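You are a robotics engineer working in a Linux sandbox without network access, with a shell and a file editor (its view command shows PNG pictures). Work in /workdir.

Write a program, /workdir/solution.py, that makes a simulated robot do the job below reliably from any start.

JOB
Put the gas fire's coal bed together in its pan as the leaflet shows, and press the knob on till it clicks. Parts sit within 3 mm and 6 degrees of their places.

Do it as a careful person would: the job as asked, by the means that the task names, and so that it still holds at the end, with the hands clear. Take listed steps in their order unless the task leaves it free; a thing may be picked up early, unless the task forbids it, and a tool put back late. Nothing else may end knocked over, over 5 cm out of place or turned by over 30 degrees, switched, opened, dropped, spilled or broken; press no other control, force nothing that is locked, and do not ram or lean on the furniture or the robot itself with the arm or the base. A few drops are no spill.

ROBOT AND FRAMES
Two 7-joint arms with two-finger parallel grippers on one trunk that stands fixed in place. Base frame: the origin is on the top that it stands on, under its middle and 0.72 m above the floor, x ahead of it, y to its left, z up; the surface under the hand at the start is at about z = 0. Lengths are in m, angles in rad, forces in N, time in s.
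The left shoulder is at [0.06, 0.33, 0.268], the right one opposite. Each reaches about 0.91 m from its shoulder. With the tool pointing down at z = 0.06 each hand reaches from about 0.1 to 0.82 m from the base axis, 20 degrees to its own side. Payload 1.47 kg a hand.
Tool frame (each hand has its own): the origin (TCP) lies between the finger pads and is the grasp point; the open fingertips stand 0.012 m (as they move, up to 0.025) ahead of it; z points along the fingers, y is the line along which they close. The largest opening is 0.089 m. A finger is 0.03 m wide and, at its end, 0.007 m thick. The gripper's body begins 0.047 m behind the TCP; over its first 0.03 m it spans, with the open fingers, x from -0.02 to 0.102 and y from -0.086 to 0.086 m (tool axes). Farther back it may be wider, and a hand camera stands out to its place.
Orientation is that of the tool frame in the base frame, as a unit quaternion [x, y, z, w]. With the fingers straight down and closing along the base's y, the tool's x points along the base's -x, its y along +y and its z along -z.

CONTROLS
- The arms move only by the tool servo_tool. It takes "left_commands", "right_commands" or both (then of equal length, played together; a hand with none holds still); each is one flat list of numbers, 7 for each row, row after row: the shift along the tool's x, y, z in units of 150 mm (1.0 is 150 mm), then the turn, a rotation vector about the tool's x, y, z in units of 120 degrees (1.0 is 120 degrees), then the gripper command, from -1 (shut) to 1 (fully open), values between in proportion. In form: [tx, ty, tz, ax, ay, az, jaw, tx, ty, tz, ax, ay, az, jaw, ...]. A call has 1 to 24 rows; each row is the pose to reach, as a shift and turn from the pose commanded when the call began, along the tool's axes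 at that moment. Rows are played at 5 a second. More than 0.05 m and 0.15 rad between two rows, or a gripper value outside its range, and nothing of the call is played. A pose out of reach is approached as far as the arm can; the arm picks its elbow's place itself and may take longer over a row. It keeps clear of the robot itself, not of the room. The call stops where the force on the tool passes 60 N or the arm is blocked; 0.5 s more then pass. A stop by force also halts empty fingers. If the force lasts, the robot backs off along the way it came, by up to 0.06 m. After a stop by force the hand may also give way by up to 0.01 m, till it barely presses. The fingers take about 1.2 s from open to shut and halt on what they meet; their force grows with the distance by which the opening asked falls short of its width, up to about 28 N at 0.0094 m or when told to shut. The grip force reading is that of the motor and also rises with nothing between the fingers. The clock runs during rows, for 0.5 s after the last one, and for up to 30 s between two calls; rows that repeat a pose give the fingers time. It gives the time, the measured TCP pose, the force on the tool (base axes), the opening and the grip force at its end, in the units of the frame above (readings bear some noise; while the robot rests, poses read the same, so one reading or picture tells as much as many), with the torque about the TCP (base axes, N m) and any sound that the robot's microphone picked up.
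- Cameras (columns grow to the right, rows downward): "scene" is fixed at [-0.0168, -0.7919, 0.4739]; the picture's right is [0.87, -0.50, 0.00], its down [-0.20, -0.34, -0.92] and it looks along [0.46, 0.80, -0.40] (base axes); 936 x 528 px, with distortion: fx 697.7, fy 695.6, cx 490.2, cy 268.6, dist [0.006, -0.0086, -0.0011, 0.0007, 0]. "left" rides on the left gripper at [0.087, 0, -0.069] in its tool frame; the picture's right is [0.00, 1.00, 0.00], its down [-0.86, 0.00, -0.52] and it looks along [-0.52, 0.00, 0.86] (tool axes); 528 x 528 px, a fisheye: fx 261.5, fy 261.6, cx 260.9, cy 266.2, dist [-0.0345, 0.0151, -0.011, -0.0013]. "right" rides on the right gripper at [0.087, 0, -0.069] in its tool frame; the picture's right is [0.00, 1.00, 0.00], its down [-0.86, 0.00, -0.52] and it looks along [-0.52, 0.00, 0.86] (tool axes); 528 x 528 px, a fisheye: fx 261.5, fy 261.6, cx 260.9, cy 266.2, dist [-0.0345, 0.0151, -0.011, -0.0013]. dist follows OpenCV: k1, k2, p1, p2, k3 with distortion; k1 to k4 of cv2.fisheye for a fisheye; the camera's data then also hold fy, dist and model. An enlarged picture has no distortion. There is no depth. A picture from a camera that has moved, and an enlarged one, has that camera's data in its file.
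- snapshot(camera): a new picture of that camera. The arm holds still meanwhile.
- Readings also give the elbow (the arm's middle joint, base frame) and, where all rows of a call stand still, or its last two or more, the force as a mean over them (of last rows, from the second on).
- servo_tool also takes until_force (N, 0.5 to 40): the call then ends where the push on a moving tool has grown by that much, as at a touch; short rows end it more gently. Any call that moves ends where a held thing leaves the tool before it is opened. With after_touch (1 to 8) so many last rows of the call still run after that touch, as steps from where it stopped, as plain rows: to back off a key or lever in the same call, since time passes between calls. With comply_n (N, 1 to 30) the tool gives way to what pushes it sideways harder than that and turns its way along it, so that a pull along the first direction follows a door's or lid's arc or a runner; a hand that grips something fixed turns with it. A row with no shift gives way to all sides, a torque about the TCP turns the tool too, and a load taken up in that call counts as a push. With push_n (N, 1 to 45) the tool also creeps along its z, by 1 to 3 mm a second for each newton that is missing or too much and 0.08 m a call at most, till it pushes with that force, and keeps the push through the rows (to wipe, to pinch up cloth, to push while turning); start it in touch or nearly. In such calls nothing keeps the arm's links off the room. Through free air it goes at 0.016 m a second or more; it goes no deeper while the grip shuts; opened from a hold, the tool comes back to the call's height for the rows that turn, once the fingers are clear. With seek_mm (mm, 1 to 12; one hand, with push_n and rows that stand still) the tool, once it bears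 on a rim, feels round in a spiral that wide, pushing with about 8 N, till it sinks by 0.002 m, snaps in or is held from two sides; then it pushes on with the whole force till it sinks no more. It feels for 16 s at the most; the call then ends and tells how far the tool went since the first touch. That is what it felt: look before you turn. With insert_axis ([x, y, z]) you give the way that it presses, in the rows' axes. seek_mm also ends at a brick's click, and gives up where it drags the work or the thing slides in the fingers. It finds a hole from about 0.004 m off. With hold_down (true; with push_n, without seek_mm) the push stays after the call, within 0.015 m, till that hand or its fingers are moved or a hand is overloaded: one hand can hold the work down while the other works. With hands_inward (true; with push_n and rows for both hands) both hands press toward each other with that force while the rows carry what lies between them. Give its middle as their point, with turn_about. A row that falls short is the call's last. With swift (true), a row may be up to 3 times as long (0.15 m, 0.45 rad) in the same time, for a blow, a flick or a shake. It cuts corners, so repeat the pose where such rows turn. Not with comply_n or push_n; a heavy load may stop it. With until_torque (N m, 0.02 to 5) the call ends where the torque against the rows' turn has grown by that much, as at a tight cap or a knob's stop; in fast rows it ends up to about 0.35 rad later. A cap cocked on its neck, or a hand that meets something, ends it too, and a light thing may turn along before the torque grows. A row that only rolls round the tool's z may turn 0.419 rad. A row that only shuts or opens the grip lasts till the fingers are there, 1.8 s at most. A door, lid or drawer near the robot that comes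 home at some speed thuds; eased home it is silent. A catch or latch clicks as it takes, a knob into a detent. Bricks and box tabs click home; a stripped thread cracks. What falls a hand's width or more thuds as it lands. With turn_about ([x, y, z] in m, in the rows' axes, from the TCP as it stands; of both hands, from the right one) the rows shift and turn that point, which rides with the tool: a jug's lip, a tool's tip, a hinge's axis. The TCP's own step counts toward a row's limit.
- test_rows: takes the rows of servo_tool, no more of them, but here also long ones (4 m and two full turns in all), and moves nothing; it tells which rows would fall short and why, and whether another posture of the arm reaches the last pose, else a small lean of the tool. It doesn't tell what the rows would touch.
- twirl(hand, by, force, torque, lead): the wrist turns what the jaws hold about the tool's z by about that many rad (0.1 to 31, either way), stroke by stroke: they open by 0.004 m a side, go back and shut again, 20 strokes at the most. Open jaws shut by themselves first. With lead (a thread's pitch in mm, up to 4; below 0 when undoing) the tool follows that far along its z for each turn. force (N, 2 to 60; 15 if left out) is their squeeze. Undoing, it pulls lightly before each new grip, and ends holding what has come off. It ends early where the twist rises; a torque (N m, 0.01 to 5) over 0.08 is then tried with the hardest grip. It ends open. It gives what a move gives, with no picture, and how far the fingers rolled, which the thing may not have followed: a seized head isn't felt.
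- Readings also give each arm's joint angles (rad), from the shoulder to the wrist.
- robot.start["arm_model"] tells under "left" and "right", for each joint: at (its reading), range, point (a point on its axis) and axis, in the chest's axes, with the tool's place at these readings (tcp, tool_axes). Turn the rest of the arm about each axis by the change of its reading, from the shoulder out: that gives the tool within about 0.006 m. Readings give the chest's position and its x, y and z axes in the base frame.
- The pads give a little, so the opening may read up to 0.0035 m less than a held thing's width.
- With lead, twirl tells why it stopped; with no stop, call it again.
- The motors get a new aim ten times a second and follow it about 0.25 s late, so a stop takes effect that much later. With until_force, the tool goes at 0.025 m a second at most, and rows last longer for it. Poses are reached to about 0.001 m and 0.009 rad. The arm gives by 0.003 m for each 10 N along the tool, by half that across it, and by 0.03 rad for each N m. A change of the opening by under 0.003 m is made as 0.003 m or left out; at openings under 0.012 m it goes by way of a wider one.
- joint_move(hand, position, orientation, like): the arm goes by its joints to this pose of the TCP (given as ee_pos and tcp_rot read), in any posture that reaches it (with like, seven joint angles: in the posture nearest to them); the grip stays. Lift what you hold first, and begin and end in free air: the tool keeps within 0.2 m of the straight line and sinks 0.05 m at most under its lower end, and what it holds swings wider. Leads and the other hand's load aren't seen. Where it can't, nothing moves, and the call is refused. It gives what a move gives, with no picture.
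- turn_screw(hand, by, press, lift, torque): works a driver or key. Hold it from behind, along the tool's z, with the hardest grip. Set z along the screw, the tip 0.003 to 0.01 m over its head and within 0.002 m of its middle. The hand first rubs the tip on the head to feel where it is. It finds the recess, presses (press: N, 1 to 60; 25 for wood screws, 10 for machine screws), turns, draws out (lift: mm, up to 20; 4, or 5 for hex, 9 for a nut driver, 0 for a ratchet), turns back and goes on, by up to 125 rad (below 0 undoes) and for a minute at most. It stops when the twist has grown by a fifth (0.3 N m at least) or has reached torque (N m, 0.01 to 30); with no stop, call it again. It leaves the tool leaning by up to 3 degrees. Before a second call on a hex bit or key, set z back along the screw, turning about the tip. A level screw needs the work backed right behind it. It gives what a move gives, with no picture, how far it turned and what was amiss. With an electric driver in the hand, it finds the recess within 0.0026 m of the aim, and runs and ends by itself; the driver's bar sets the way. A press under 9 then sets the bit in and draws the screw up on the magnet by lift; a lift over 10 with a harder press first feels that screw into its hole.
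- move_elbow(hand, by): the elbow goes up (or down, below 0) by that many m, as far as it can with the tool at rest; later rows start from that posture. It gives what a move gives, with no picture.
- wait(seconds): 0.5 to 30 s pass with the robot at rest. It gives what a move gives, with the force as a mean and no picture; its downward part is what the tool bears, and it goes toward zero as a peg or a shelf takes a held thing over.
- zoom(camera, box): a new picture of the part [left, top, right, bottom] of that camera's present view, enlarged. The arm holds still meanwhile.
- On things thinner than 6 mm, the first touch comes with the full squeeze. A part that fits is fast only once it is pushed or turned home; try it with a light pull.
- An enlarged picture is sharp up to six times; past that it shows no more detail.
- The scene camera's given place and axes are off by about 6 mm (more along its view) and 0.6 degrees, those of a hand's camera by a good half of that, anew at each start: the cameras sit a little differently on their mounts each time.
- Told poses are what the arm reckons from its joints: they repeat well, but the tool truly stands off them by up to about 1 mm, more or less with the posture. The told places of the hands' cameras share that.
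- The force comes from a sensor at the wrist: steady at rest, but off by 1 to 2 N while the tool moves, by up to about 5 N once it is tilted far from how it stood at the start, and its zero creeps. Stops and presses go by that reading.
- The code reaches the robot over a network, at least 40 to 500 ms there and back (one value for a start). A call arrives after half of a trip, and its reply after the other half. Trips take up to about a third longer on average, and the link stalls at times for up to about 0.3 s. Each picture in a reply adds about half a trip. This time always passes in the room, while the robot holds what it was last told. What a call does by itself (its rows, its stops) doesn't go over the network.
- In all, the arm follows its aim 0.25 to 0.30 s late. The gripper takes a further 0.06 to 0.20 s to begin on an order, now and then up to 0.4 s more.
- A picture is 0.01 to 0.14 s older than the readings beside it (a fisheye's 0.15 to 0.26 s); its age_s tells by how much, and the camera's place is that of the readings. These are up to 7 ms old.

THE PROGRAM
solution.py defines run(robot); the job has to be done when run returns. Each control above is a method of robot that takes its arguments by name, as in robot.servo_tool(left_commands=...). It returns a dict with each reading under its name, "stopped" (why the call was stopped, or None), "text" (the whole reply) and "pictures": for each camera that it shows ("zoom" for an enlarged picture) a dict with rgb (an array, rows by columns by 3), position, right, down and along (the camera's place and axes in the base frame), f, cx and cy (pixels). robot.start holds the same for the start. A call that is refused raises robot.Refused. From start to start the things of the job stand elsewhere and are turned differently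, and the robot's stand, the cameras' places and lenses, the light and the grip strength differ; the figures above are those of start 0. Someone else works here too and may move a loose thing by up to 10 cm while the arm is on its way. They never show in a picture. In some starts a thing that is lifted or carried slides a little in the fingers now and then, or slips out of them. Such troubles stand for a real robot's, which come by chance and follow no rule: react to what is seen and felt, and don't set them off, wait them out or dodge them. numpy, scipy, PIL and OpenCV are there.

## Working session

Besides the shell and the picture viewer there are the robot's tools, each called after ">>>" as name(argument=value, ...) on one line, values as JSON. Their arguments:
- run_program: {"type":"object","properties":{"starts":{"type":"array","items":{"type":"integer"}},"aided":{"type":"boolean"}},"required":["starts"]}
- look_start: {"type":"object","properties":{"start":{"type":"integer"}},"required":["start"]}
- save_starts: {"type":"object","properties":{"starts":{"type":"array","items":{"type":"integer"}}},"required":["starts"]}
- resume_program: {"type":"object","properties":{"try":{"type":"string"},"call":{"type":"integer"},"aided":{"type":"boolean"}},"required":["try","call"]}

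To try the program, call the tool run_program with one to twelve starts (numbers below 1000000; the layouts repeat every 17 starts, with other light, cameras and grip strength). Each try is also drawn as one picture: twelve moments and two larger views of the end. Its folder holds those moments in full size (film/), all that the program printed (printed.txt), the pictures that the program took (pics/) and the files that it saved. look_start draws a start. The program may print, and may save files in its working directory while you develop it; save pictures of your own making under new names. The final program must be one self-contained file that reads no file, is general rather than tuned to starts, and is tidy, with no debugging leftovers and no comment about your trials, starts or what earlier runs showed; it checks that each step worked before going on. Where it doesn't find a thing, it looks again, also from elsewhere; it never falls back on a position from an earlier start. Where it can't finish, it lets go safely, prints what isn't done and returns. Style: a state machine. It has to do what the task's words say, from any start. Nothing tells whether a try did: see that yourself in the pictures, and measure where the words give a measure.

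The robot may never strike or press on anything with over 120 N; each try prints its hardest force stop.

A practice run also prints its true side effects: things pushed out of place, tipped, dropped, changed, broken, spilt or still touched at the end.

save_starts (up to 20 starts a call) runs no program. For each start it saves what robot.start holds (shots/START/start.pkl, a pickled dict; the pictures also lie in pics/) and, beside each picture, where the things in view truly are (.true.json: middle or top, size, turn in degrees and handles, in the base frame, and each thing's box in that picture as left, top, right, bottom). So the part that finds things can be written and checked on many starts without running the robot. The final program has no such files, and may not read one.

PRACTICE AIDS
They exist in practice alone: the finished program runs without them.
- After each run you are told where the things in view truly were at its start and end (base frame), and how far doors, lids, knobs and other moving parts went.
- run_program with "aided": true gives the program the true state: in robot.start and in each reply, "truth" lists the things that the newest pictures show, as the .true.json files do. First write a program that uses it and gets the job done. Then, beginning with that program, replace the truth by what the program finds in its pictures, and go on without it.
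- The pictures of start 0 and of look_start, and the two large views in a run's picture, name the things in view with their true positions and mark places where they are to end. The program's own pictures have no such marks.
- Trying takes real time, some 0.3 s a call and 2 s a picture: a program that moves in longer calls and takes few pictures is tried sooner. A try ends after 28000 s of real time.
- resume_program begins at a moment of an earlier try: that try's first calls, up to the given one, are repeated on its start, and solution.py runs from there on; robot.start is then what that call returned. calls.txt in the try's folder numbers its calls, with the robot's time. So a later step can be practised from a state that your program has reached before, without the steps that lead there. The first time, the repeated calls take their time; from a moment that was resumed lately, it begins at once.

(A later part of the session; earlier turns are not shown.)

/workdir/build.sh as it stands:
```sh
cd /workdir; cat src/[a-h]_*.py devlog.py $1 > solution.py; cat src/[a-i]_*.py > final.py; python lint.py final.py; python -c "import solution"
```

```bash
cd /workdir && sh build.sh && wc -l src/*.py solution.py final.py && python lint.py final.py x; ls
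```

```text
   159 src/a_geom.py
   302 src/b_kit.py
   181 src/c_view.py
   343 src/d_find.py
   187 src/e_arm.py
   332 src/f_plan.py
   360 src/g_scene.py
   436 src/h_job.py
     4 src/i_run.py
  2391 solution.py
  2304 final.py
  6999 total
unused local y in box
unused local z in box
unused local points in depth_of
unused local half in hand_points
unused local tip in hand_points
unused local outline in hand_points
unused local half in hand_screen
unused local tip in hand_screen
unused local side in hand_screen
unused local outline in hand_screen
unused local outline in cheek_shape
unused local where in grips_at
unused local height in bar_grips
unused local offsets in bar_grips
unused local view in edge_peaks
unused local along in edge_peaks
unused local line in edge_peaks
unused local base in slope
unused local colours in likeness
unused local others in refine
unused local x in lambda
unused local spread in lengthwise
unused local ends_seen in lengthwise
unused local thing in spun
unused local pitches in sighted_in_hand
unused local sightings in mount_by_fingers
unused local spare in can_follow
unused local points in crowding
unused local where in same_places
unused local second_best in places
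unused local most in roundabout_moves
unused local arm in roundabout_moves
unused local distance in shoves
unused local grip in shoves
unused local goal in shoves
unused local scene in moves
unused local seat in moves
unused local kind in of_kind
unused local thing in others
unused local edges in find_table_edges
unused local spread in seeds
unused local holder in seeds
unused local places in seeds
unused local rests in rough
unused local count in rough
unused local plane in rough
unused local readings in __init__
unused local kind in options
unused local seat in options
unused local entering in options
unused spread_left
long 983 122
long 1415 122
long 1447 122
long 1472 121
long 1478 123
long 1480 124
long 1513 121
long 2129 121
aided1.py
b1.txt
b2.txt
bench.py
beyond0.pkl
beyond1.pkl
body1.py
body2.py
body3.py
build.sh
cal1.pkl
cal1.py
cal2.py
cal3.py
cal4.py
cal5.py
coal1.py
coal2.py
coal3.py
coal4.py
coal5.py
coal_22.pkl
coal_23.pkl
coal_24.pkl
coal_25.pkl
coal_26.pkl
coal_27.pkl
coal_28.pkl
coal_29.pkl
coal_30.pkl
coal_31.pkl
coal_32.pkl
coal_33.pkl
coal_34.pkl
coal_35.pkl
coal_36.pkl
coal_37.pkl
coal_38.pkl
coal_39.pkl
coal_40.pkl
coal_41.pkl
coal_42.pkl
coal_43.pkl
coalposes.pkl
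coalsil.pkl
coalv_25.pkl
coalv_26.pkl
coalv_27.pkl
coalv_28.pkl
coalv_29.pkl
coalv_30.pkl
coalv_31.pkl
coalv_32.pkl
coalv_33.pkl
col.py
dev.py
dev.txt
devlog.py
drop.py
ed.py
exp1.py
exp2.py
exp3.py
exp_coal.py
exp_head.py
explib.py
final.py
fing.py
layouts.pkl
leaf1.py
lint.py
lsheet.py
mkresume.py
mont.py
mountR.pkl
mounts.pkl
new.txt
old.txt
paints.pkl
pics
plan_dev.py
reach.py
rel.pkl
rep.py
runs
sheet.py
shots
solution.py
src
src_v1
src_v2
src_v3
src_v4
start0
t1.py
t10.py
t11.py
t12.py
t13.py
t14.py
t15.py
t16.py
t17.py
t18.py
t19.py
t2.py
t20.py
t21.py
t22.py
t23.py
t24.py
t25.py
t26.py
t27.py
t28.py
t29.py
t3.py
t30.py
t31.py
t32.py
t33.py
t34.py
t35.py
t36.py
t37.py
t38.py
t39.py
t4.py
t40.py
t41.py
t42.py
t43.py
t44.py
t45.py
t46.py
t47.py
t48.py
t49.py
t5.py
t50.py
t51.py
t52.py
t53.py
t54.py
t55.py
t56.py
t57.py
t6.py
t7.py
t8.py
t9.py
tab.py
v
```

```bash
cd /workdir && cat src/a_geom.py src/b_kit.py src/c_view.py
```

```text
import collections
import functools
import itertools
import math

import cv2
import numpy as np
from scipy.spatial import ConvexHull
from scipy.spatial.transform import Rotation

MM = 0.001
UP = np.array([0.0, 0.0, 1.0])


# ---------------------------------------------------------------- poses

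def pose(t=(0, 0, 0), rotvec=(0, 0, 0)):
    T = np.eye(4)
    T[:3, :3] = cv2.Rodrigues(np.asarray(rotvec, float))[0]
    T[:3, 3] = t
    return T


def flat(x, y, z, yaw):
    return pose((x, y, z), (0, 0, yaw))


def inv(T):
    out = np.eye(4)
    out[:3, :3] = T[:3, :3].T
    out[:3, 3] = -T[:3, :3].T @ T[:3, 3]
    return out


def apply(T, P):
    return np.asarray(P, float) @ T[:3, :3].T + T[:3, 3]


def rotvec_of(T):
    return Rotation.from_matrix(T[:3, :3]).as_rotvec()


def yaw_of(T):
    return math.atan2(T[1, 0], T[0, 0])


def lean_of(T):
    return math.acos(float(np.clip(T[2, 2], -1, 1)))


def wrap(a, period=2 * math.pi):
    return (a + period / 2) % period - period / 2


def shifted(T, d):
    out = T.copy()
    out[:3, 3] += d
    return out


def raised(T, height):
    return shifted(T, height * UP)


def backed(T, distance):
    """A tool's pose drawn back along the tool."""
    return T @ pose((0, 0, -distance))


def turned(x=0.0, y=0.0, z=0.0):
    """A turn by so many degrees about x, then y, then z."""
    return pose(rotvec=Rotation.from_euler("xyz", (x, y, z), degrees=True).as_rotvec())


def nudged(T, x, about):
    """T shifted by x[:3] and turned by x[3:6] about a point, all in the frame that T is given in."""
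    return pose(about + x[:3], x[3:6]) @ shifted(T, -about)


def mm(length):
    return round(length / MM)


def unit(v):
    v = np.asarray(v, float)
    return v / (np.linalg.norm(v, axis=-1, keepdims=True) + 1e-12)


# ---------------------------------------------------------------- shapes

def box(x, y, z):
    """Corners of a box; each argument is a (low, high) pair in mm."""
    return np.array([[a, b, c] for a in x for b in y for c in z], float) * MM


def ring(radius, z, x=0.0, y=0.0, n=24):
    a = np.arange(n) * 2 * math.pi / n
    return np.c_[x + radius * np.cos(a), y + radius * np.sin(a), np.full(n, float(z))] * MM


def rectangle(x, y, z):
    return np.array([[x[0], y[0], z], [x[1], y[0], z], [x[1], y[1], z], [x[0], y[1], z]], float) * MM


class Shape:
    """A rigid thing as convex solids and as points along the edges that a camera can see.

    A `pitted` one has many small dark holes in its faces; glare hides some of the edges of a `shiny` one."""

    def __init__(self, spacing=3.0, pitted=False, shiny=False):
        self.spacing, self.pitted, self.shiny = spacing * MM, pitted, shiny
        self.solids = []
        self.corners = np.zeros((0, 3))
        self.edges = np.zeros((0, 14))

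    def edge(self, a, b, face_a, face_b, outline_only, weight):
        length = np.linalg.norm(b - a)
        n = max(1, round(length / self.spacing))
        t = (np.arange(n)[:, None] + 0.5) / n
        rest = np.r_[(b - a) / length, face_a, face_b, outline_only, weight * min(1.0, length / self.spacing)]
        self.edges = np.vstack([self.edges, np.c_[a + t * (b - a), np.tile(rest, (n, 1))]])

    def solid(self, points, weight=1.0, crease=0.6):
        """Add a convex solid. Edges flatter than `crease` rad count only where they form the outline."""
        hull = ConvexHull(points)
        self.solids.append((points[hull.vertices], np.unique(hull.equations.round(7), axis=0)))
        self.corners = np.vstack([self.corners, points[hull.vertices]])
        for i, (triangle, others) in enumerate(zip(hull.simplices, hull.neighbors)):
            for k, j in enumerate(others):
                face_a, face_b = hull.equations[i, :3], hull.equations[j, :3]
                if j > i and face_a @ face_b < 0.9999 and weight > 0:
                    a, b = points[np.delete(triangle, k)]
                    self.edge(a, b, face_a, face_b, face_a @ face_b > math.cos(crease), weight)
        return self

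    def mark(self, points, weight=1.0, pocket=False):
        """Add a closed line on a top face. The rim of a pocket counts only where it hides the pocket's wall."""
        for a, b in zip(points, np.roll(points, -1, axis=0)):
            wall = unit(np.cross(UP, b - a))
            wall *= np.sign(wall @ (points.mean(axis=0) - a))
            self.edge(a, b, UP, wall if pocket else UP, pocket, weight)
        return self

    def depth_of(self, points):
        """How deep each point (own frame) lies inside the solids; below 0 outside."""
        return np.max([-(points @ planes[:, :3].T + planes[:, 3]).max(axis=1) for _, planes in self.solids], axis=0)

    def hides(self, eye, points, grow=0.0):
        """Which points (own frame) are hidden from the eye by the solids, grown by so many m."""
        hidden = np.zeros(len(points), bool)
        for _, planes in self.solids:
            at_eye = planes[:, :3] @ eye + planes[:, 3] - grow
            at_point = points @ planes[:, :3].T + planes[:, 3] - grow
            with np.errstate(divide="ignore", invalid="ignore"):
                cut = at_eye / (at_eye - at_point)
            enter = np.where((at_eye > 0) & (at_point <= 0), cut, 0.0).max(axis=1)
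            leave = np.where((at_eye <= 0) & (at_point > 0), cut, 1.0).min(axis=1)
            hidden |= (enter < leave) & ~((at_eye > 0) & (at_point > 0)).any(axis=1)
        return hidden


# ---------------------------------------------------------------- the hand (tool frame)

FULL_OPENING, FINGER_HALF = 0.0889, 0.015
TOOL_DOWN = np.diag([1.0, -1.0, -1.0, 1.0])


def fingertip(opening):
    """How far the fingertips stand ahead of the TCP; the fingers swing on links."""
    return math.sqrt(0.055 ** 2 - (0.035465 - (FULL_OPENING - opening) / 2) ** 2) - 0.030039


def tool_pose(point, heading, lean=0.0):
    """The tool pointing down with its camera toward `heading`; a positive lean brings the camera lower."""
    return flat(*point, heading) @ pose(rotvec=(0, lean, 0)) @ TOOL_DOWN


FINGER_BACK = ((7, 0), (7, 9), (8, 18), (13, 24), (15, 36), (21, 44), (29, 51), (37, 58), (42, 70))


@functools.lru_cache(maxsize=None)
def hand_points(opening_mm):
    """Points on the fingers, and points on the rest of the hand."""
    half, tip = opening_mm / 2, fingertip(opening_mm * MM) / MM
    outline = FINGER_BACK + ((0, 0), (0, 12), (0, 24))
    fingers = [[x, side * (half + out), tip - back]
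               for side in (-1, 1) for x in (-15, -5, 5, 15) for out, back in outline]
    body = [[x, y, -47] for x in np.linspace(-30, 30, 6) for y in np.linspace(-55, 55, 10)]
    body += [[x, y, z] for z in (-70, -100, -130) for x in (-38, 0, 38) for y in (-58, -29, 0, 29, 58)]
    camera = [[x, y, z] for x, z in ((50, -80), (62, -72), (74, -64), (86, -58), (98, -52), (106, -64), (112, -78))
              for y in (-14, 0, 14)]
    wrist = np.vstack([ring(52, z, n=12) for z in (-160, -200, -240, -280)])
    return np.array(fingers) * MM, np.vstack([np.array(body + camera) * MM, wrist])


@functools.lru_cache(maxsize=None)
def hand_screen(opening_mm):
    """What the hand hides from its own camera."""
    half, tip = opening_mm / 2, fingertip(opening_mm * MM) / MM
    shape = Shape().solid(box((-36, 36), (-58, 58), (-150, -51)), 0.0)
    for side in (-1, 1):
        for outline in (((0, 0), (8, 0), (15, 24), (15, 38), (0, 38)), ((0, 36), (17, 36), (44, 62), (-8, 80))):
            points = [[x, side * max(half + out, min(back / 5, 7)), tip - back]
                      for x in (-16, 16) for out, back in outline]
            shape.solid(np.array(points) * MM, 0.0)
    return shape


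@functools.lru_cache(maxsize=None)
def hand_shape(opening_mm):
    """The whole hand with its camera and wrist, as something for the other hand to keep clear of."""
    shape = Shape().solid(box((36, 112), (-15, 15), (-95, -54)), 0.0)
    shape.solid(np.vstack([ring(54, z, n=12) for z in (-150, -300)]), 0.0)
    for corners, _ in hand_screen(opening_mm).solids:
        shape.solid(corners, 0.0)
    return shape


def open_fingers():
    """The outline of the fully opened fingers' ends."""
    shape = Shape(1.0)
    for side in (-1, 1):
        shape.solid(box((-15, 15), (46.4 * side, 51.4 * side), (-30, 12)), crease=3)
        shape.solid(box((-14, 14), (44.4 * side, 46.4 * side), (-30, 11)), crease=3)
    shape.edges = shape.edges[shape.edges[:, 2] > -4 * MM]
    return shape


# ---------------------------------------------------------------- the kit (sizes in mm)

def block(half_x, half_y, height, bevel=0.3):
    return box((bevel - half_x, half_x - bevel), (bevel - half_y, half_y - bevel), (0, height - bevel))


def pan_shape():
    shape = Shape(4).solid(block(145, 85, 34))
    shape.solid(box((-205, -145), (-75, 60), (0, 5)), 0.3)
    shape.solid(box((-194, -162), (-65, -25), (5, 34)), 0.7)
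    shape.solid(np.vstack([ring(11, z, -178, -45, 16) for z in (34, 44)]), 0.3)
    shape.solid(np.vstack([ring(4, z, -178, -45, 8) for z in (44, 57)]), 0.0)
    shape.solid(box((-183, -173), (-25, 40), (5, 24)), 0.0)
    pockets = [((-102, 102), (15.5, 69.5)), ((-102, 102), (-38.5, 3.5)), ((113, 131), (-38, 70)),
               ((-131, -113), (-38, 70)), ((80, 100), (-73.5, -59.5)), ((-100, -80), (-73.5, -59.5))]
    for x, y in pockets:
        shape.mark(rectangle(x, y, 34), 0.7, pocket=True)
    return shape


def leaflet_shape():
    board = [[x, y + d, z] for x in (-210, 210) for y, z in ((-96, 2), (54, 265)) for d in (0, 3)]
    shape = Shape(10).solid(np.array(board) * MM)
    shape.solid(box((-210, 210), (-92, 96), (0, 3)), 0.0)
    prop = [[x, y, z] for x in (-190, 190) for y, z in ((-88, 3), (50, 3), (20, 190))]
    return shape.solid(np.array(prop) * MM, 0.0)


HOLES = (-0.064, 0.0, 0.064)


def support_shape():
    shape = Shape().solid(block(100, 25, 50, 0.4))
    for x in HOLES:
        shape.mark(ring(15.4, 50, x / MM), 0.8, pocket=True)
    return shape


def cheek_shape():
    outline = ((-51.7, 0), (51.7, 0), (51.7, 99.7), (20, 99.7), (-51.7, 48))
    shape = Shape().solid(np.array([[x, y, z] for x in (-6.8, 6.8) for y, z in outline]) * MM, crease=0.5)
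    shape.edges[np.abs(shape.edges[:, 3]) > 0.9, 13] *= 3
    return shape


def fret_shape():
    shape = Shape(shiny=True)
    for z in ((16.2, 23.8), (50.2, 59.8)):
        shape.solid(box((-124.8, 124.8), (-4.8, 4.8), z))
    for side in (-1, 1):
        shape.solid(box((82 * side, 98 * side), (-4.8, 4.8), (0, 16)), 0.5)
        finial = [ring(r, z, 117 * side, n=12) for r, z in ((3, 60), (5, 65), (1, 73))]
        shape.solid(np.vstack(finial), 3.0, crease=3)
    return shape


def coal_shape():
    lump = [[14.8, 4.8, 8.0], [-12.3, 10.0, 8.0], [13.5, -9.2, 8.0], [-2.1, -15.9, 8.0], [8.0, 14.3, 8.0],
            [-13.4, -10.6, 8.0], [18.2, 13.1, 13.5], [23.0, -0.6, 14.7], [-5.1, 21.7, 15.3], [11.6, -19.3, 15.3],
            [-19.8, 10.9, 15.5], [-22.7, -1.5, 15.6], [-8.8, -20.8, 18.1], [-21.8, 6.7, 27.0], [21.5, -7.1, 27.5],
            [-2.6, 21.8, 28.2], [0.6, 22.2, 28.5], [-2.4, -22.4, 29.4], [-5.1, -22.1, 29.5], [-19.4, -12.0, 29.6],
            [19.7, 10.8, 30.0], [-13.7, -1.4, 36.3], [14.2, -0.9, 39.0], [8.3, 10.3, 39.0], [-6.4, 11.6, 40.7],
            [-2.8, -13.1, 41.6]]
    shape = Shape(1.5).solid(np.array(lump) * MM, crease=3)
    shape.edges[shape.edges[:, 2] < 9.7 * MM, 13] *= 0.3
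    return shape.solid(np.vstack([ring(11.4, 0, n=16), ring(12, 13, n=16)]), crease=3)


def knob_shape():
    body = np.vstack([ring(16.7, 0), ring(17.1, 3), ring(17.1, 19), ring(15.4, 22)])
    return Shape(1.5).solid(body, 0.6, crease=3).mark(ring(11.2, 22.3), 1.5)


Grip = collections.namedtuple("Grip", "tool width cost")
ALL_ROUND = range(0, 360, 15)


def grips(width, points, headings, leans, lie=np.eye(4), cost=0.0):
    """Grips from above on a part that lies like `lie`, as poses of the tool in the part's frame.

    The points (mm, the best first) are for the fingertips' middle; headings and leans are in degrees."""
    found = []
    for point, heading, lean in itertools.product(np.array(points), np.radians(headings), np.radians(leans)):
        tips = apply(lie, point * MM) + FINGER_HALF * abs(math.sin(lean)) * UP
        tool = inv(lie) @ backed(tool_pose(tips, heading, lean), fingertip(width * MM))
        found.append(Grip(tool, width * MM, cost + 6 * abs(lean) + np.linalg.norm(point - points[0]) / 8))
    return found


class Kind:
    """A sort of thing. `turns` tells in how many turns about its upright it is the same (0: in any).

    Parts also have the `depth` of their seat, their grips, and `falls`: other ways than upright that they may lie."""

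    def __init__(self, name, shape, turns=0, paints=(), depth=0, grips=(), falls=()):
        self.name, self.shape, self.turns, self.paints = name, shape, turns, paints
        self.depth, self.grips = depth * MM, grips
        self.lies = [self.resting(lie, 0.0) for lie in (np.eye(4), *falls)]
        low, high = shape.corners.min(axis=0), shape.corners.max(axis=0)
        self.middle, self.half_size = (low + high) / 2, (high - low) / 2
        self.radius = np.linalg.norm(shape.corners - self.middle, axis=1).max()
        self.bulk = Shape().solid(shape.corners, 0.0)
        points = np.random.default_rng(0).uniform(low, high, (3000, 3))
        self.inner = points[shape.depth_of(points) > 3 * MM][:32]

    def lowest(self, where):
        return apply(where, self.shape.corners)[:, 2].min()

    def resting(self, where, height):
        return raised(where, height - self.lowest(where))

    def grips_at(self, where):
        return self.grips


class RoundKind(Kind):
    """A part that can be taken from any side: across its `waist`, with the fingertips a little past it."""

    def __init__(self, name, shape, paints, depth, width, waist, past, falls=()):
        super().__init__(name, shape, 0, paints, depth, (), falls)
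        self.width, self.waist, self.past = width * MM, waist * MM, past * MM

    def grips_at(self, where):
        upright = lean_of(where) < 0.2
        first = yaw_of(where) if upright else math.atan2(where[1, 2], where[0, 2])
        floor = self.lowest(where) + (self.waist - self.past if upright else 0.003)
        leans = (0, -20, 15, 25, 35, -45, 50) if upright else (0, -15, 15, -30, 30, -45, -60)
        found = []
        for heading, lean in itertools.product(first + np.radians(ALL_ROUND), np.radians(leans)):
            tips = backed(tool_pose(apply(where, self.waist * UP), heading, lean), -self.past)
            tips = raised(tips, max(0.0, floor + FINGER_HALF * abs(math.sin(lean)) - tips[2, 3]))
            tool = inv(where) @ backed(tips, fingertip(self.width))
            if self.waist > self.width / 2 or abs(tool[2, 1]) < 0.15:
                found.append(Grip(tool, self.width, 6 * abs(lean) + 10 * abs(tool[2, 1])))
        return found


def bar_grips(width, height, tips, offsets):
    upright = grips(width, [(x, 0, z) for z in tips for x in offsets], (0, 180), (0, -15, 20))
    on_side = [grips(height, [(x, side * (width / 2 - 10), height / 2) for x in (-45, 45)], (0, 180), (0, -25),
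                     turned(x=-90 * side)) for side in (-1, 1)]
    return upright + on_side[0] + on_side[1]


def cheek_grips():
    """By its faces from any edge; lying flat, across the wedge that its slope makes with another edge."""
    found = grips(14, [(0, 14, 62), (0, 30, 68)], (90, 270), (0, -15, 15, 25, -35))
    for point, turn in (((0, 20, 45), 90), ((0, 8, 30), 180), ((0, -22, 25), 270), ((0, -2, 52), -36)):
        found += grips(14, [point], (90, 270), (0, -25, 25), turned(x=turn), 6.0)
    for side in (-1, 1):
        lie = turned(y=90 * side)
        found += grips(69, [(4 * side, -30.8, 28.3)], (90 - 17.9 * side, 270 - 17.9 * side), (0,), lie)
        found += grips(56, [(4 * side, -49.8, 22.1)], (90 - 17.9 * side, 270 - 17.9 * side), (0,), lie, 5.0)
    return found


def fret_grips():
    """By its top rail, so that the camera sees both ends; lying flat, across its rails."""
    found = []
    for side in (-1, 1):
        found += grips(10, [(16 * side, 0, 40)], (90 - 90 * side,), (12,))
        found += grips(10, [(16 * side, 0, 41)], (90 - 90 * side,), (0, -15, 22), cost=6.0)
        found += grips(44, [(x, 2.5 * side, 38) for x in (-38, 38)], (0, 180), (0, -15), turned(x=-90 * side))
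    return found


# Log brightness, red against blue and green against both, beside the gripper's grey; then their spreads.
PAPER = ((-0.05, 0.03, 0.00), (0.25, 0.10, 0.05))
STEEL = ((-0.40, -0.01, 0.00), (0.25, 0.10, 0.04))
SLATE = ((-0.72, 0.03, 0.00), (0.30, 0.11, 0.04))
BLACK = ((-1.25, 0.02, 0.00), (0.25, 0.11, 0.05))
CREAM = ((-0.15, 0.22, 0.05), (0.30, 0.11, 0.05))
CARD = ((-0.35, 0.27, 0.06), (0.35, 0.11, 0.05))
BRICK = ((-0.85, 0.55, -0.08), (0.40, 0.21, 0.12))
BRASS = ((-0.35, 0.88, 0.26), (0.50, 0.33, 0.13))

PAN = Kind("burner pan", pan_shape(), 1, [STEEL])
LEAFLET = Kind("leaflet", leaflet_shape(), 1, [PAPER])
RACK = Kind("cheek rack", Shape().solid(block(55, 65, 22)), 2, [CARD, BRICK])
STAND = Kind("fret stand", Shape().solid(block(110, 25, 22)), 2, [CARD, BRASS])
PLAQUE = Kind("burner plaque", Shape(pitted=True).solid(block(100, 19, 26)), 2, [CREAM], 10,
              bar_grips(38, 26, (14,), (0, -25, 25, -50, 50)), [turned(y=12), turned(x=30), turned(x=90)])
SUPPORT = Kind("coal support", support_shape(), 2, [SLATE], 10,
               bar_grips(50, 50, (27, 34), (0, -20, 20)), [turned(y=12), turned(x=30), turned(x=90)])
CHEEK = Kind("side cheek", cheek_shape(), 1, [BRICK], 16, cheek_grips(),
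             [turned(y=side * angle) for side in (-1, 1) for angle in (90, 65, 35, 115)] + [turned(x=-90)]
             + [turned(x=angle) @ turned(y=side * 90) for side in (-1, 1) for angle in (-25, 25)])
FRET = Kind("brass fret", fret_shape(), 2, [BRASS], 16, fret_grips(),
            [turned(x=angle) for angle in (90, 65, 35, 115)] + [turned(x=90, y=angle) for angle in (-10, 10)]
            + [turned(y=8)])
COAL = RoundKind("moulded coal", coal_shape(), [BLACK], 8, 46, 24, 12)
KNOB = RoundKind("valve knob", knob_shape(), [BLACK, SLATE, BRASS], 14, 34, 11, 6, [turned(x=90), turned(x=180)])

# The holders that parts come in, with their places there; and all pairs of things of which one sits in the other.
HOLDER_FLOOR = 0.008
HOLDERS = {CHEEK: (RACK, [flat(x, 0, HOLDER_FLOOR, yaw) for x in (-0.03, 0.03) for yaw in (0, math.pi)]),
           FRET: (STAND, [flat(0, 0, HOLDER_FLOOR, 0)])}
SOCKETS = [{RACK, CHEEK}, {STAND, FRET}, {SUPPORT, COAL}]
SOCKETS += [{PAN, kind} for kind in (PLAQUE, SUPPORT, CHEEK, FRET, KNOB)]

# The leaflet's steps in their order: the part, and where its foot sits in the pan's frame.
STEPS = [(kind, pose(np.array(foot) * MM)) for kind, foot in (
    (PLAQUE, (0, -17.5, 24)), (SUPPORT, (0, 42.5, 24)), (CHEEK, (-122, 16, 18)), (CHEEK, (122, 16, 18)),
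    (FRET, (0, -66.5, 18)), (COAL, (0, 42.5, 66)), (COAL, (-64, 42.5, 66)), (COAL, (64, 42.5, 66)),
    (KNOB, (-178, -45, 44)))]


class Thing:
    """A thing at its pose. `score` tells how well the pictures bore that out, from 0 to 1."""

    def __init__(self, kind, where, score=0.0):
        self.kind, self.pose, self.score = kind, where, score

    @property
    def middle(self):
        return apply(self.pose, self.kind.middle)

    @property
    def inner(self):
        return apply(self.pose, self.kind.inner)

    @property
    def surface(self):
        return apply(self.pose, self.kind.shape.edges[::3, :3])

    def gap(self, points):
        """A lower bound of the distance from these points to the thing; below 0 inside it."""
        own = apply(inv(self.pose), points)
        far = (np.abs(own - self.kind.middle) - self.kind.half_size).max(axis=1)
        own = own[far < 0.04]
        if not len(own):
            return far.min()
        return -(self.kind.bulk if self.kind is FRET else self.kind.shape).depth_of(own).max()


# ---------------------------------------------------------------- pictures

CHROMA_GAIN = 2.2
GRIPPER_PATCH = np.s_[460:500, 200:320]


class View:
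    """One picture with its camera. `told` is the camera's pose as the robot reports it."""

    def __init__(self, picture, arm, tool, opening):
        self.arm, self.tool, self.opening = arm, tool, opening
        self.rgb = picture["rgb"]
        self.height, self.width = self.rgb.shape[:2]
        axes = np.array([picture["right"], picture["down"], picture["along"]], float).T
        self.told = pose(picture["position"], Rotation.from_matrix(axes).as_rotvec())
        self.f = np.array([picture["f"], picture.get("fy", picture["f"])], float)
        self.centre = np.array([picture["cx"], picture["cy"]], float)
        self.model, self.dist = picture.get("model"), picture.get("dist")
        log = np.log(cv2.GaussianBlur(self.rgb.astype(np.float32), (0, 0), 0.8) + 16.0)
        r, g, b = cv2.split(log)
        chroma = [cv2.GaussianBlur(c, (0, 0), 0.8) * CHROMA_GAIN for c in ((r - b) / 2.45, (2 * g - r - b) / 4.24)]
        self.colour = cv2.merge([(r + g + b) / 3] + chroma)
        if self.model == "fisheye":
            arm.grey = np.median(self.colour[GRIPPER_PATCH].reshape(-1, 3), axis=0)
        self.colour -= arm.grey

    @property
    def camera(self):
        return self.told @ self.arm.mount

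    def project(self, P):
        """Pixels of points given in the camera's frame."""
        x, y, z = P[..., 0], P[..., 1], P[..., 2]
        k = self.dist
        if self.model == "fisheye":
            r = np.hypot(x, y) + 1e-12
            angle = np.arctan2(r, z)
            s = np.minimum(angle, 1.3) ** 2
            scale = angle * (1 + s * (k[0] + s * (k[1] + s * (k[2] + s * k[3])))) / r
            u, v = x * scale, y * scale
        else:
            z = np.maximum(z, 1e-3)
            u, v = x / z, y / z
            if self.model == "radial":
                s = np.minimum(u * u + v * v, 2.0)
                scale = 1 + s * (k[0] + s * (k[1] + s * k[4]))
                u, v = (u * scale + 2 * k[2] * u * v + k[3] * (s + 2 * u * u),
                        v * scale + k[2] * (s + 2 * v * v) + 2 * k[3] * u * v)
        return np.stack([u, v], axis=-1) * self.f + self.centre

    def shows(self, uv, margin=3.0):
        ok = ((uv > margin) & (uv < np.array([self.width, self.height]) - 1 - margin)).all(axis=-1)
        if self.model == "fisheye":
            ok &= np.linalg.norm(uv - self.centre, axis=-1) < 266 - margin
        return ok

    def sample(self, uv, image=None):
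        uv = uv.astype(np.float32)
        image = self.colour if image is None else image
        return cv2.remap(image, uv[..., 0], uv[..., 1], cv2.INTER_LINEAR, borderMode=cv2.BORDER_REPLICATE)


def visible_edges(view, shape, relative, screens=()):
    """Edge rows of a shape that the view shows, and whether each is part of the outline.

    `relative` takes the shape's frame to the camera's; screens are (shape, relative) of things in the way."""
    eye = inv(relative)[:3, 3]
    e = shape.edges
    sight = unit(eye - e[:, :3])
    a, b = (e[:, 6:9] * sight).sum(1), (e[:, 9:12] * sight).sum(1)
    outline = (a > 0) != (b > 0)
    keep = outline | ((a > 0.04) & (b > 0.04) & (e[:, 12] == 0))
    keep &= np.abs((e[:, 3:6] * sight).sum(1)) < 0.985
    seen = apply(relative, e[:, :3])
    keep &= (seen[:, 2] > 0.01) & view.shows(view.project(seen))
    index = np.flatnonzero(keep)
    index = index[~shape.hides(eye, e[index, :3] + 0.7 * MM * sight[index], -0.05 * MM)]
    for other, other_relative in screens:
        back = inv(other_relative)
        towards = apply(back @ relative, e[index, :3] + 2.5 * MM * sight[index])
        index = index[~other.hides(back[:3, 3], towards, 0.8 * MM)]
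    return e[index], outline[index]


def edge_pixels(view, edges, relative):
    """Pixel, unit normal in the picture and pixels per metre of each edge point."""
    seen = apply(relative, edges[:, :3])
    uv = view.project(seen)
    along = unit(view.project(seen + 0.2 * MM * edges[:, 3:6] @ relative[:3, :3].T) - uv)
    depth = np.linalg.norm(seen, axis=1) if view.model == "fisheye" else seen[:, 2]
    return uv, np.c_[-along[:, 1], along[:, 0]], view.f[0] / depth


def edge_peaks(view, uv, normal, reach, pitch, merge, count=3):
    """The strongest colour steps across each edge point: offsets in pixels and strengths.

    Each is read on five lines, as many pixels apart as `pitch` says, of which `merge` makes one."""
    half = int(np.clip(math.ceil(reach), 3, 60)) + 1
    steps = np.arange(-half, half + 1.0)
    along = np.c_[normal[:, 1], -normal[:, 0]] * pitch[:, None]
    line = uv[:, None] + steps[None, :, None] * normal[:, None]
    profile = merge([view.sample(line + i * along[:, None]) for i in range(-2, 3)], axis=0)
    strength = np.linalg.norm(profile[:, 2:] - profile[:, :-2], axis=2) / 2
    left, mid, right = strength[:, :-2], strength[:, 1:-1], strength[:, 2:]
    peak = np.where((mid > left) & (mid >= right), mid, 0.0)
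    offset = steps[2:-2] + 0.5 * (left - right) / np.minimum(left - 2 * mid + right, -1e-6)
    best = np.argsort(-peak, axis=1)[:, :count]
    return np.take_along_axis(offset, best, 1), np.take_along_axis(peak, best, 1)


class Sighting:
    """A shape in one view. `relative(x)` gives its pose in the camera's frame for the unknowns x."""

    def __init__(self, view, shape, relative, screens=(), weight=1.0):
        self.view, self.shape, self.relative, self.screens, self.weight = view, shape, relative, screens, weight

    def measure(self, x, reach):
        relative = self.relative(x)
        self.edges, self.outline = visible_edges(self.view, self.shape, relative, self.screens)
        if len(self.edges):
            self.uv, self.normal, self.scale = edge_pixels(self.view, self.edges, relative)
            reach, pitch = reach * self.scale.max() + 2, np.maximum(1.5, 0.5 * self.shape.spacing * self.scale)
            merge = np.max if self.shape.pitted else np.mean
            self.offsets, self.strength = edge_peaks(self.view, self.uv, self.normal, reach, pitch, merge)

    def moved(self, x):
        """How far each edge point has gone across its edge since it was measured, in pixels."""
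        uv = self.view.project(apply(self.relative(x), self.edges[:, :3]))
        return ((uv - self.uv) * self.normal).sum(1)

    def match(self, x, slack):
        """Gap (m) to the best colour step for each edge point, and the trust in it."""
        gaps = (self.offsets - self.moved(x)[:, None]) / self.scale[:, None]
        slack = np.hypot(slack, 0.7 / self.scale)[:, None]
        clear = self.strength ** 2 / (self.strength ** 2 + 0.018 ** 2)
        trust = clear * np.exp(-0.5 * (gaps / slack) ** 2)
        best = np.argmax(trust * np.sqrt(self.strength), axis=1)[:, None]
        return np.take_along_axis(gaps, best, 1)[:, 0], np.take_along_axis(trust, best, 1)[:, 0]

    def support(self, x):
        """The share of the edges that the picture bears out; the outline and its worst direction count most."""
        trust = self.match(x, 0.6 * MM)[1] * (1.15 if self.shape.shiny else 1.0)
        weight = self.edges[:, 13] * np.where(self.outline, 1.0, 0.4)
        angles = np.arange(12) * math.pi / 12
        facing = (self.normal @ [np.cos(angles), np.sin(angles)]) ** 6 * weight[:, None]
        overall = trust @ weight / weight.sum()
        return math.sqrt(overall * ((trust @ facing + overall) / (facing.sum(axis=0) + 1)).min())


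class Fit:
    """Least squares over edge matches, from coarse to fine. The unknowns start at 0 with the given spreads."""

    def __init__(self, sightings, spread, reaches=(6, 3, 1.5), start=None):
        spread = np.asarray(spread, float)
        self.x = np.zeros(len(spread)) if start is None else np.array(start, float)
        self.spread = spread
        for reach in np.array(reaches) * MM:
            for s in sightings:
                s.measure(self.x, reach)
            seen = [s for s in sightings if len(s.edges)]
            slopes = [self.slope(s) for s in seen]
            for slack in (0.6 * reach, 0.45 * reach, 0.3 * reach, 0.3 * reach):
                self.step(seen, slopes, slack)
        self.score = sum(s.support(self.x) * s.edges[:, 13].sum() for s in seen)
        self.score /= sum(s.edges[:, 13].sum() for s in seen) + 1e-9

    def slope(self, s):
        base = s.moved(self.x)
        return np.stack([s.moved(self.x + 1e-5 * d) - base for d in np.eye(len(self.x))], 1) / 1e-5 / s.scale[:, None]

    def step(self, seen, slopes, slack):
        H, g = np.diag(self.spread ** -2.0), -self.x / self.spread ** 2
        for s, J in zip(seen, slopes):
            gap, trust = s.match(self.x, slack)
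            w = s.weight * trust * s.edges[:, 13] / ((0.8 * MM) ** 2 + (1.5 / s.scale) ** 2)
            H = H + J.T @ (J * w[:, None])
            g = g + J.T @ (w * gap)
        self.x = self.x + np.linalg.solve(H, g)
        self.spread_left = np.sqrt(np.diag(np.linalg.inv(H)))
```

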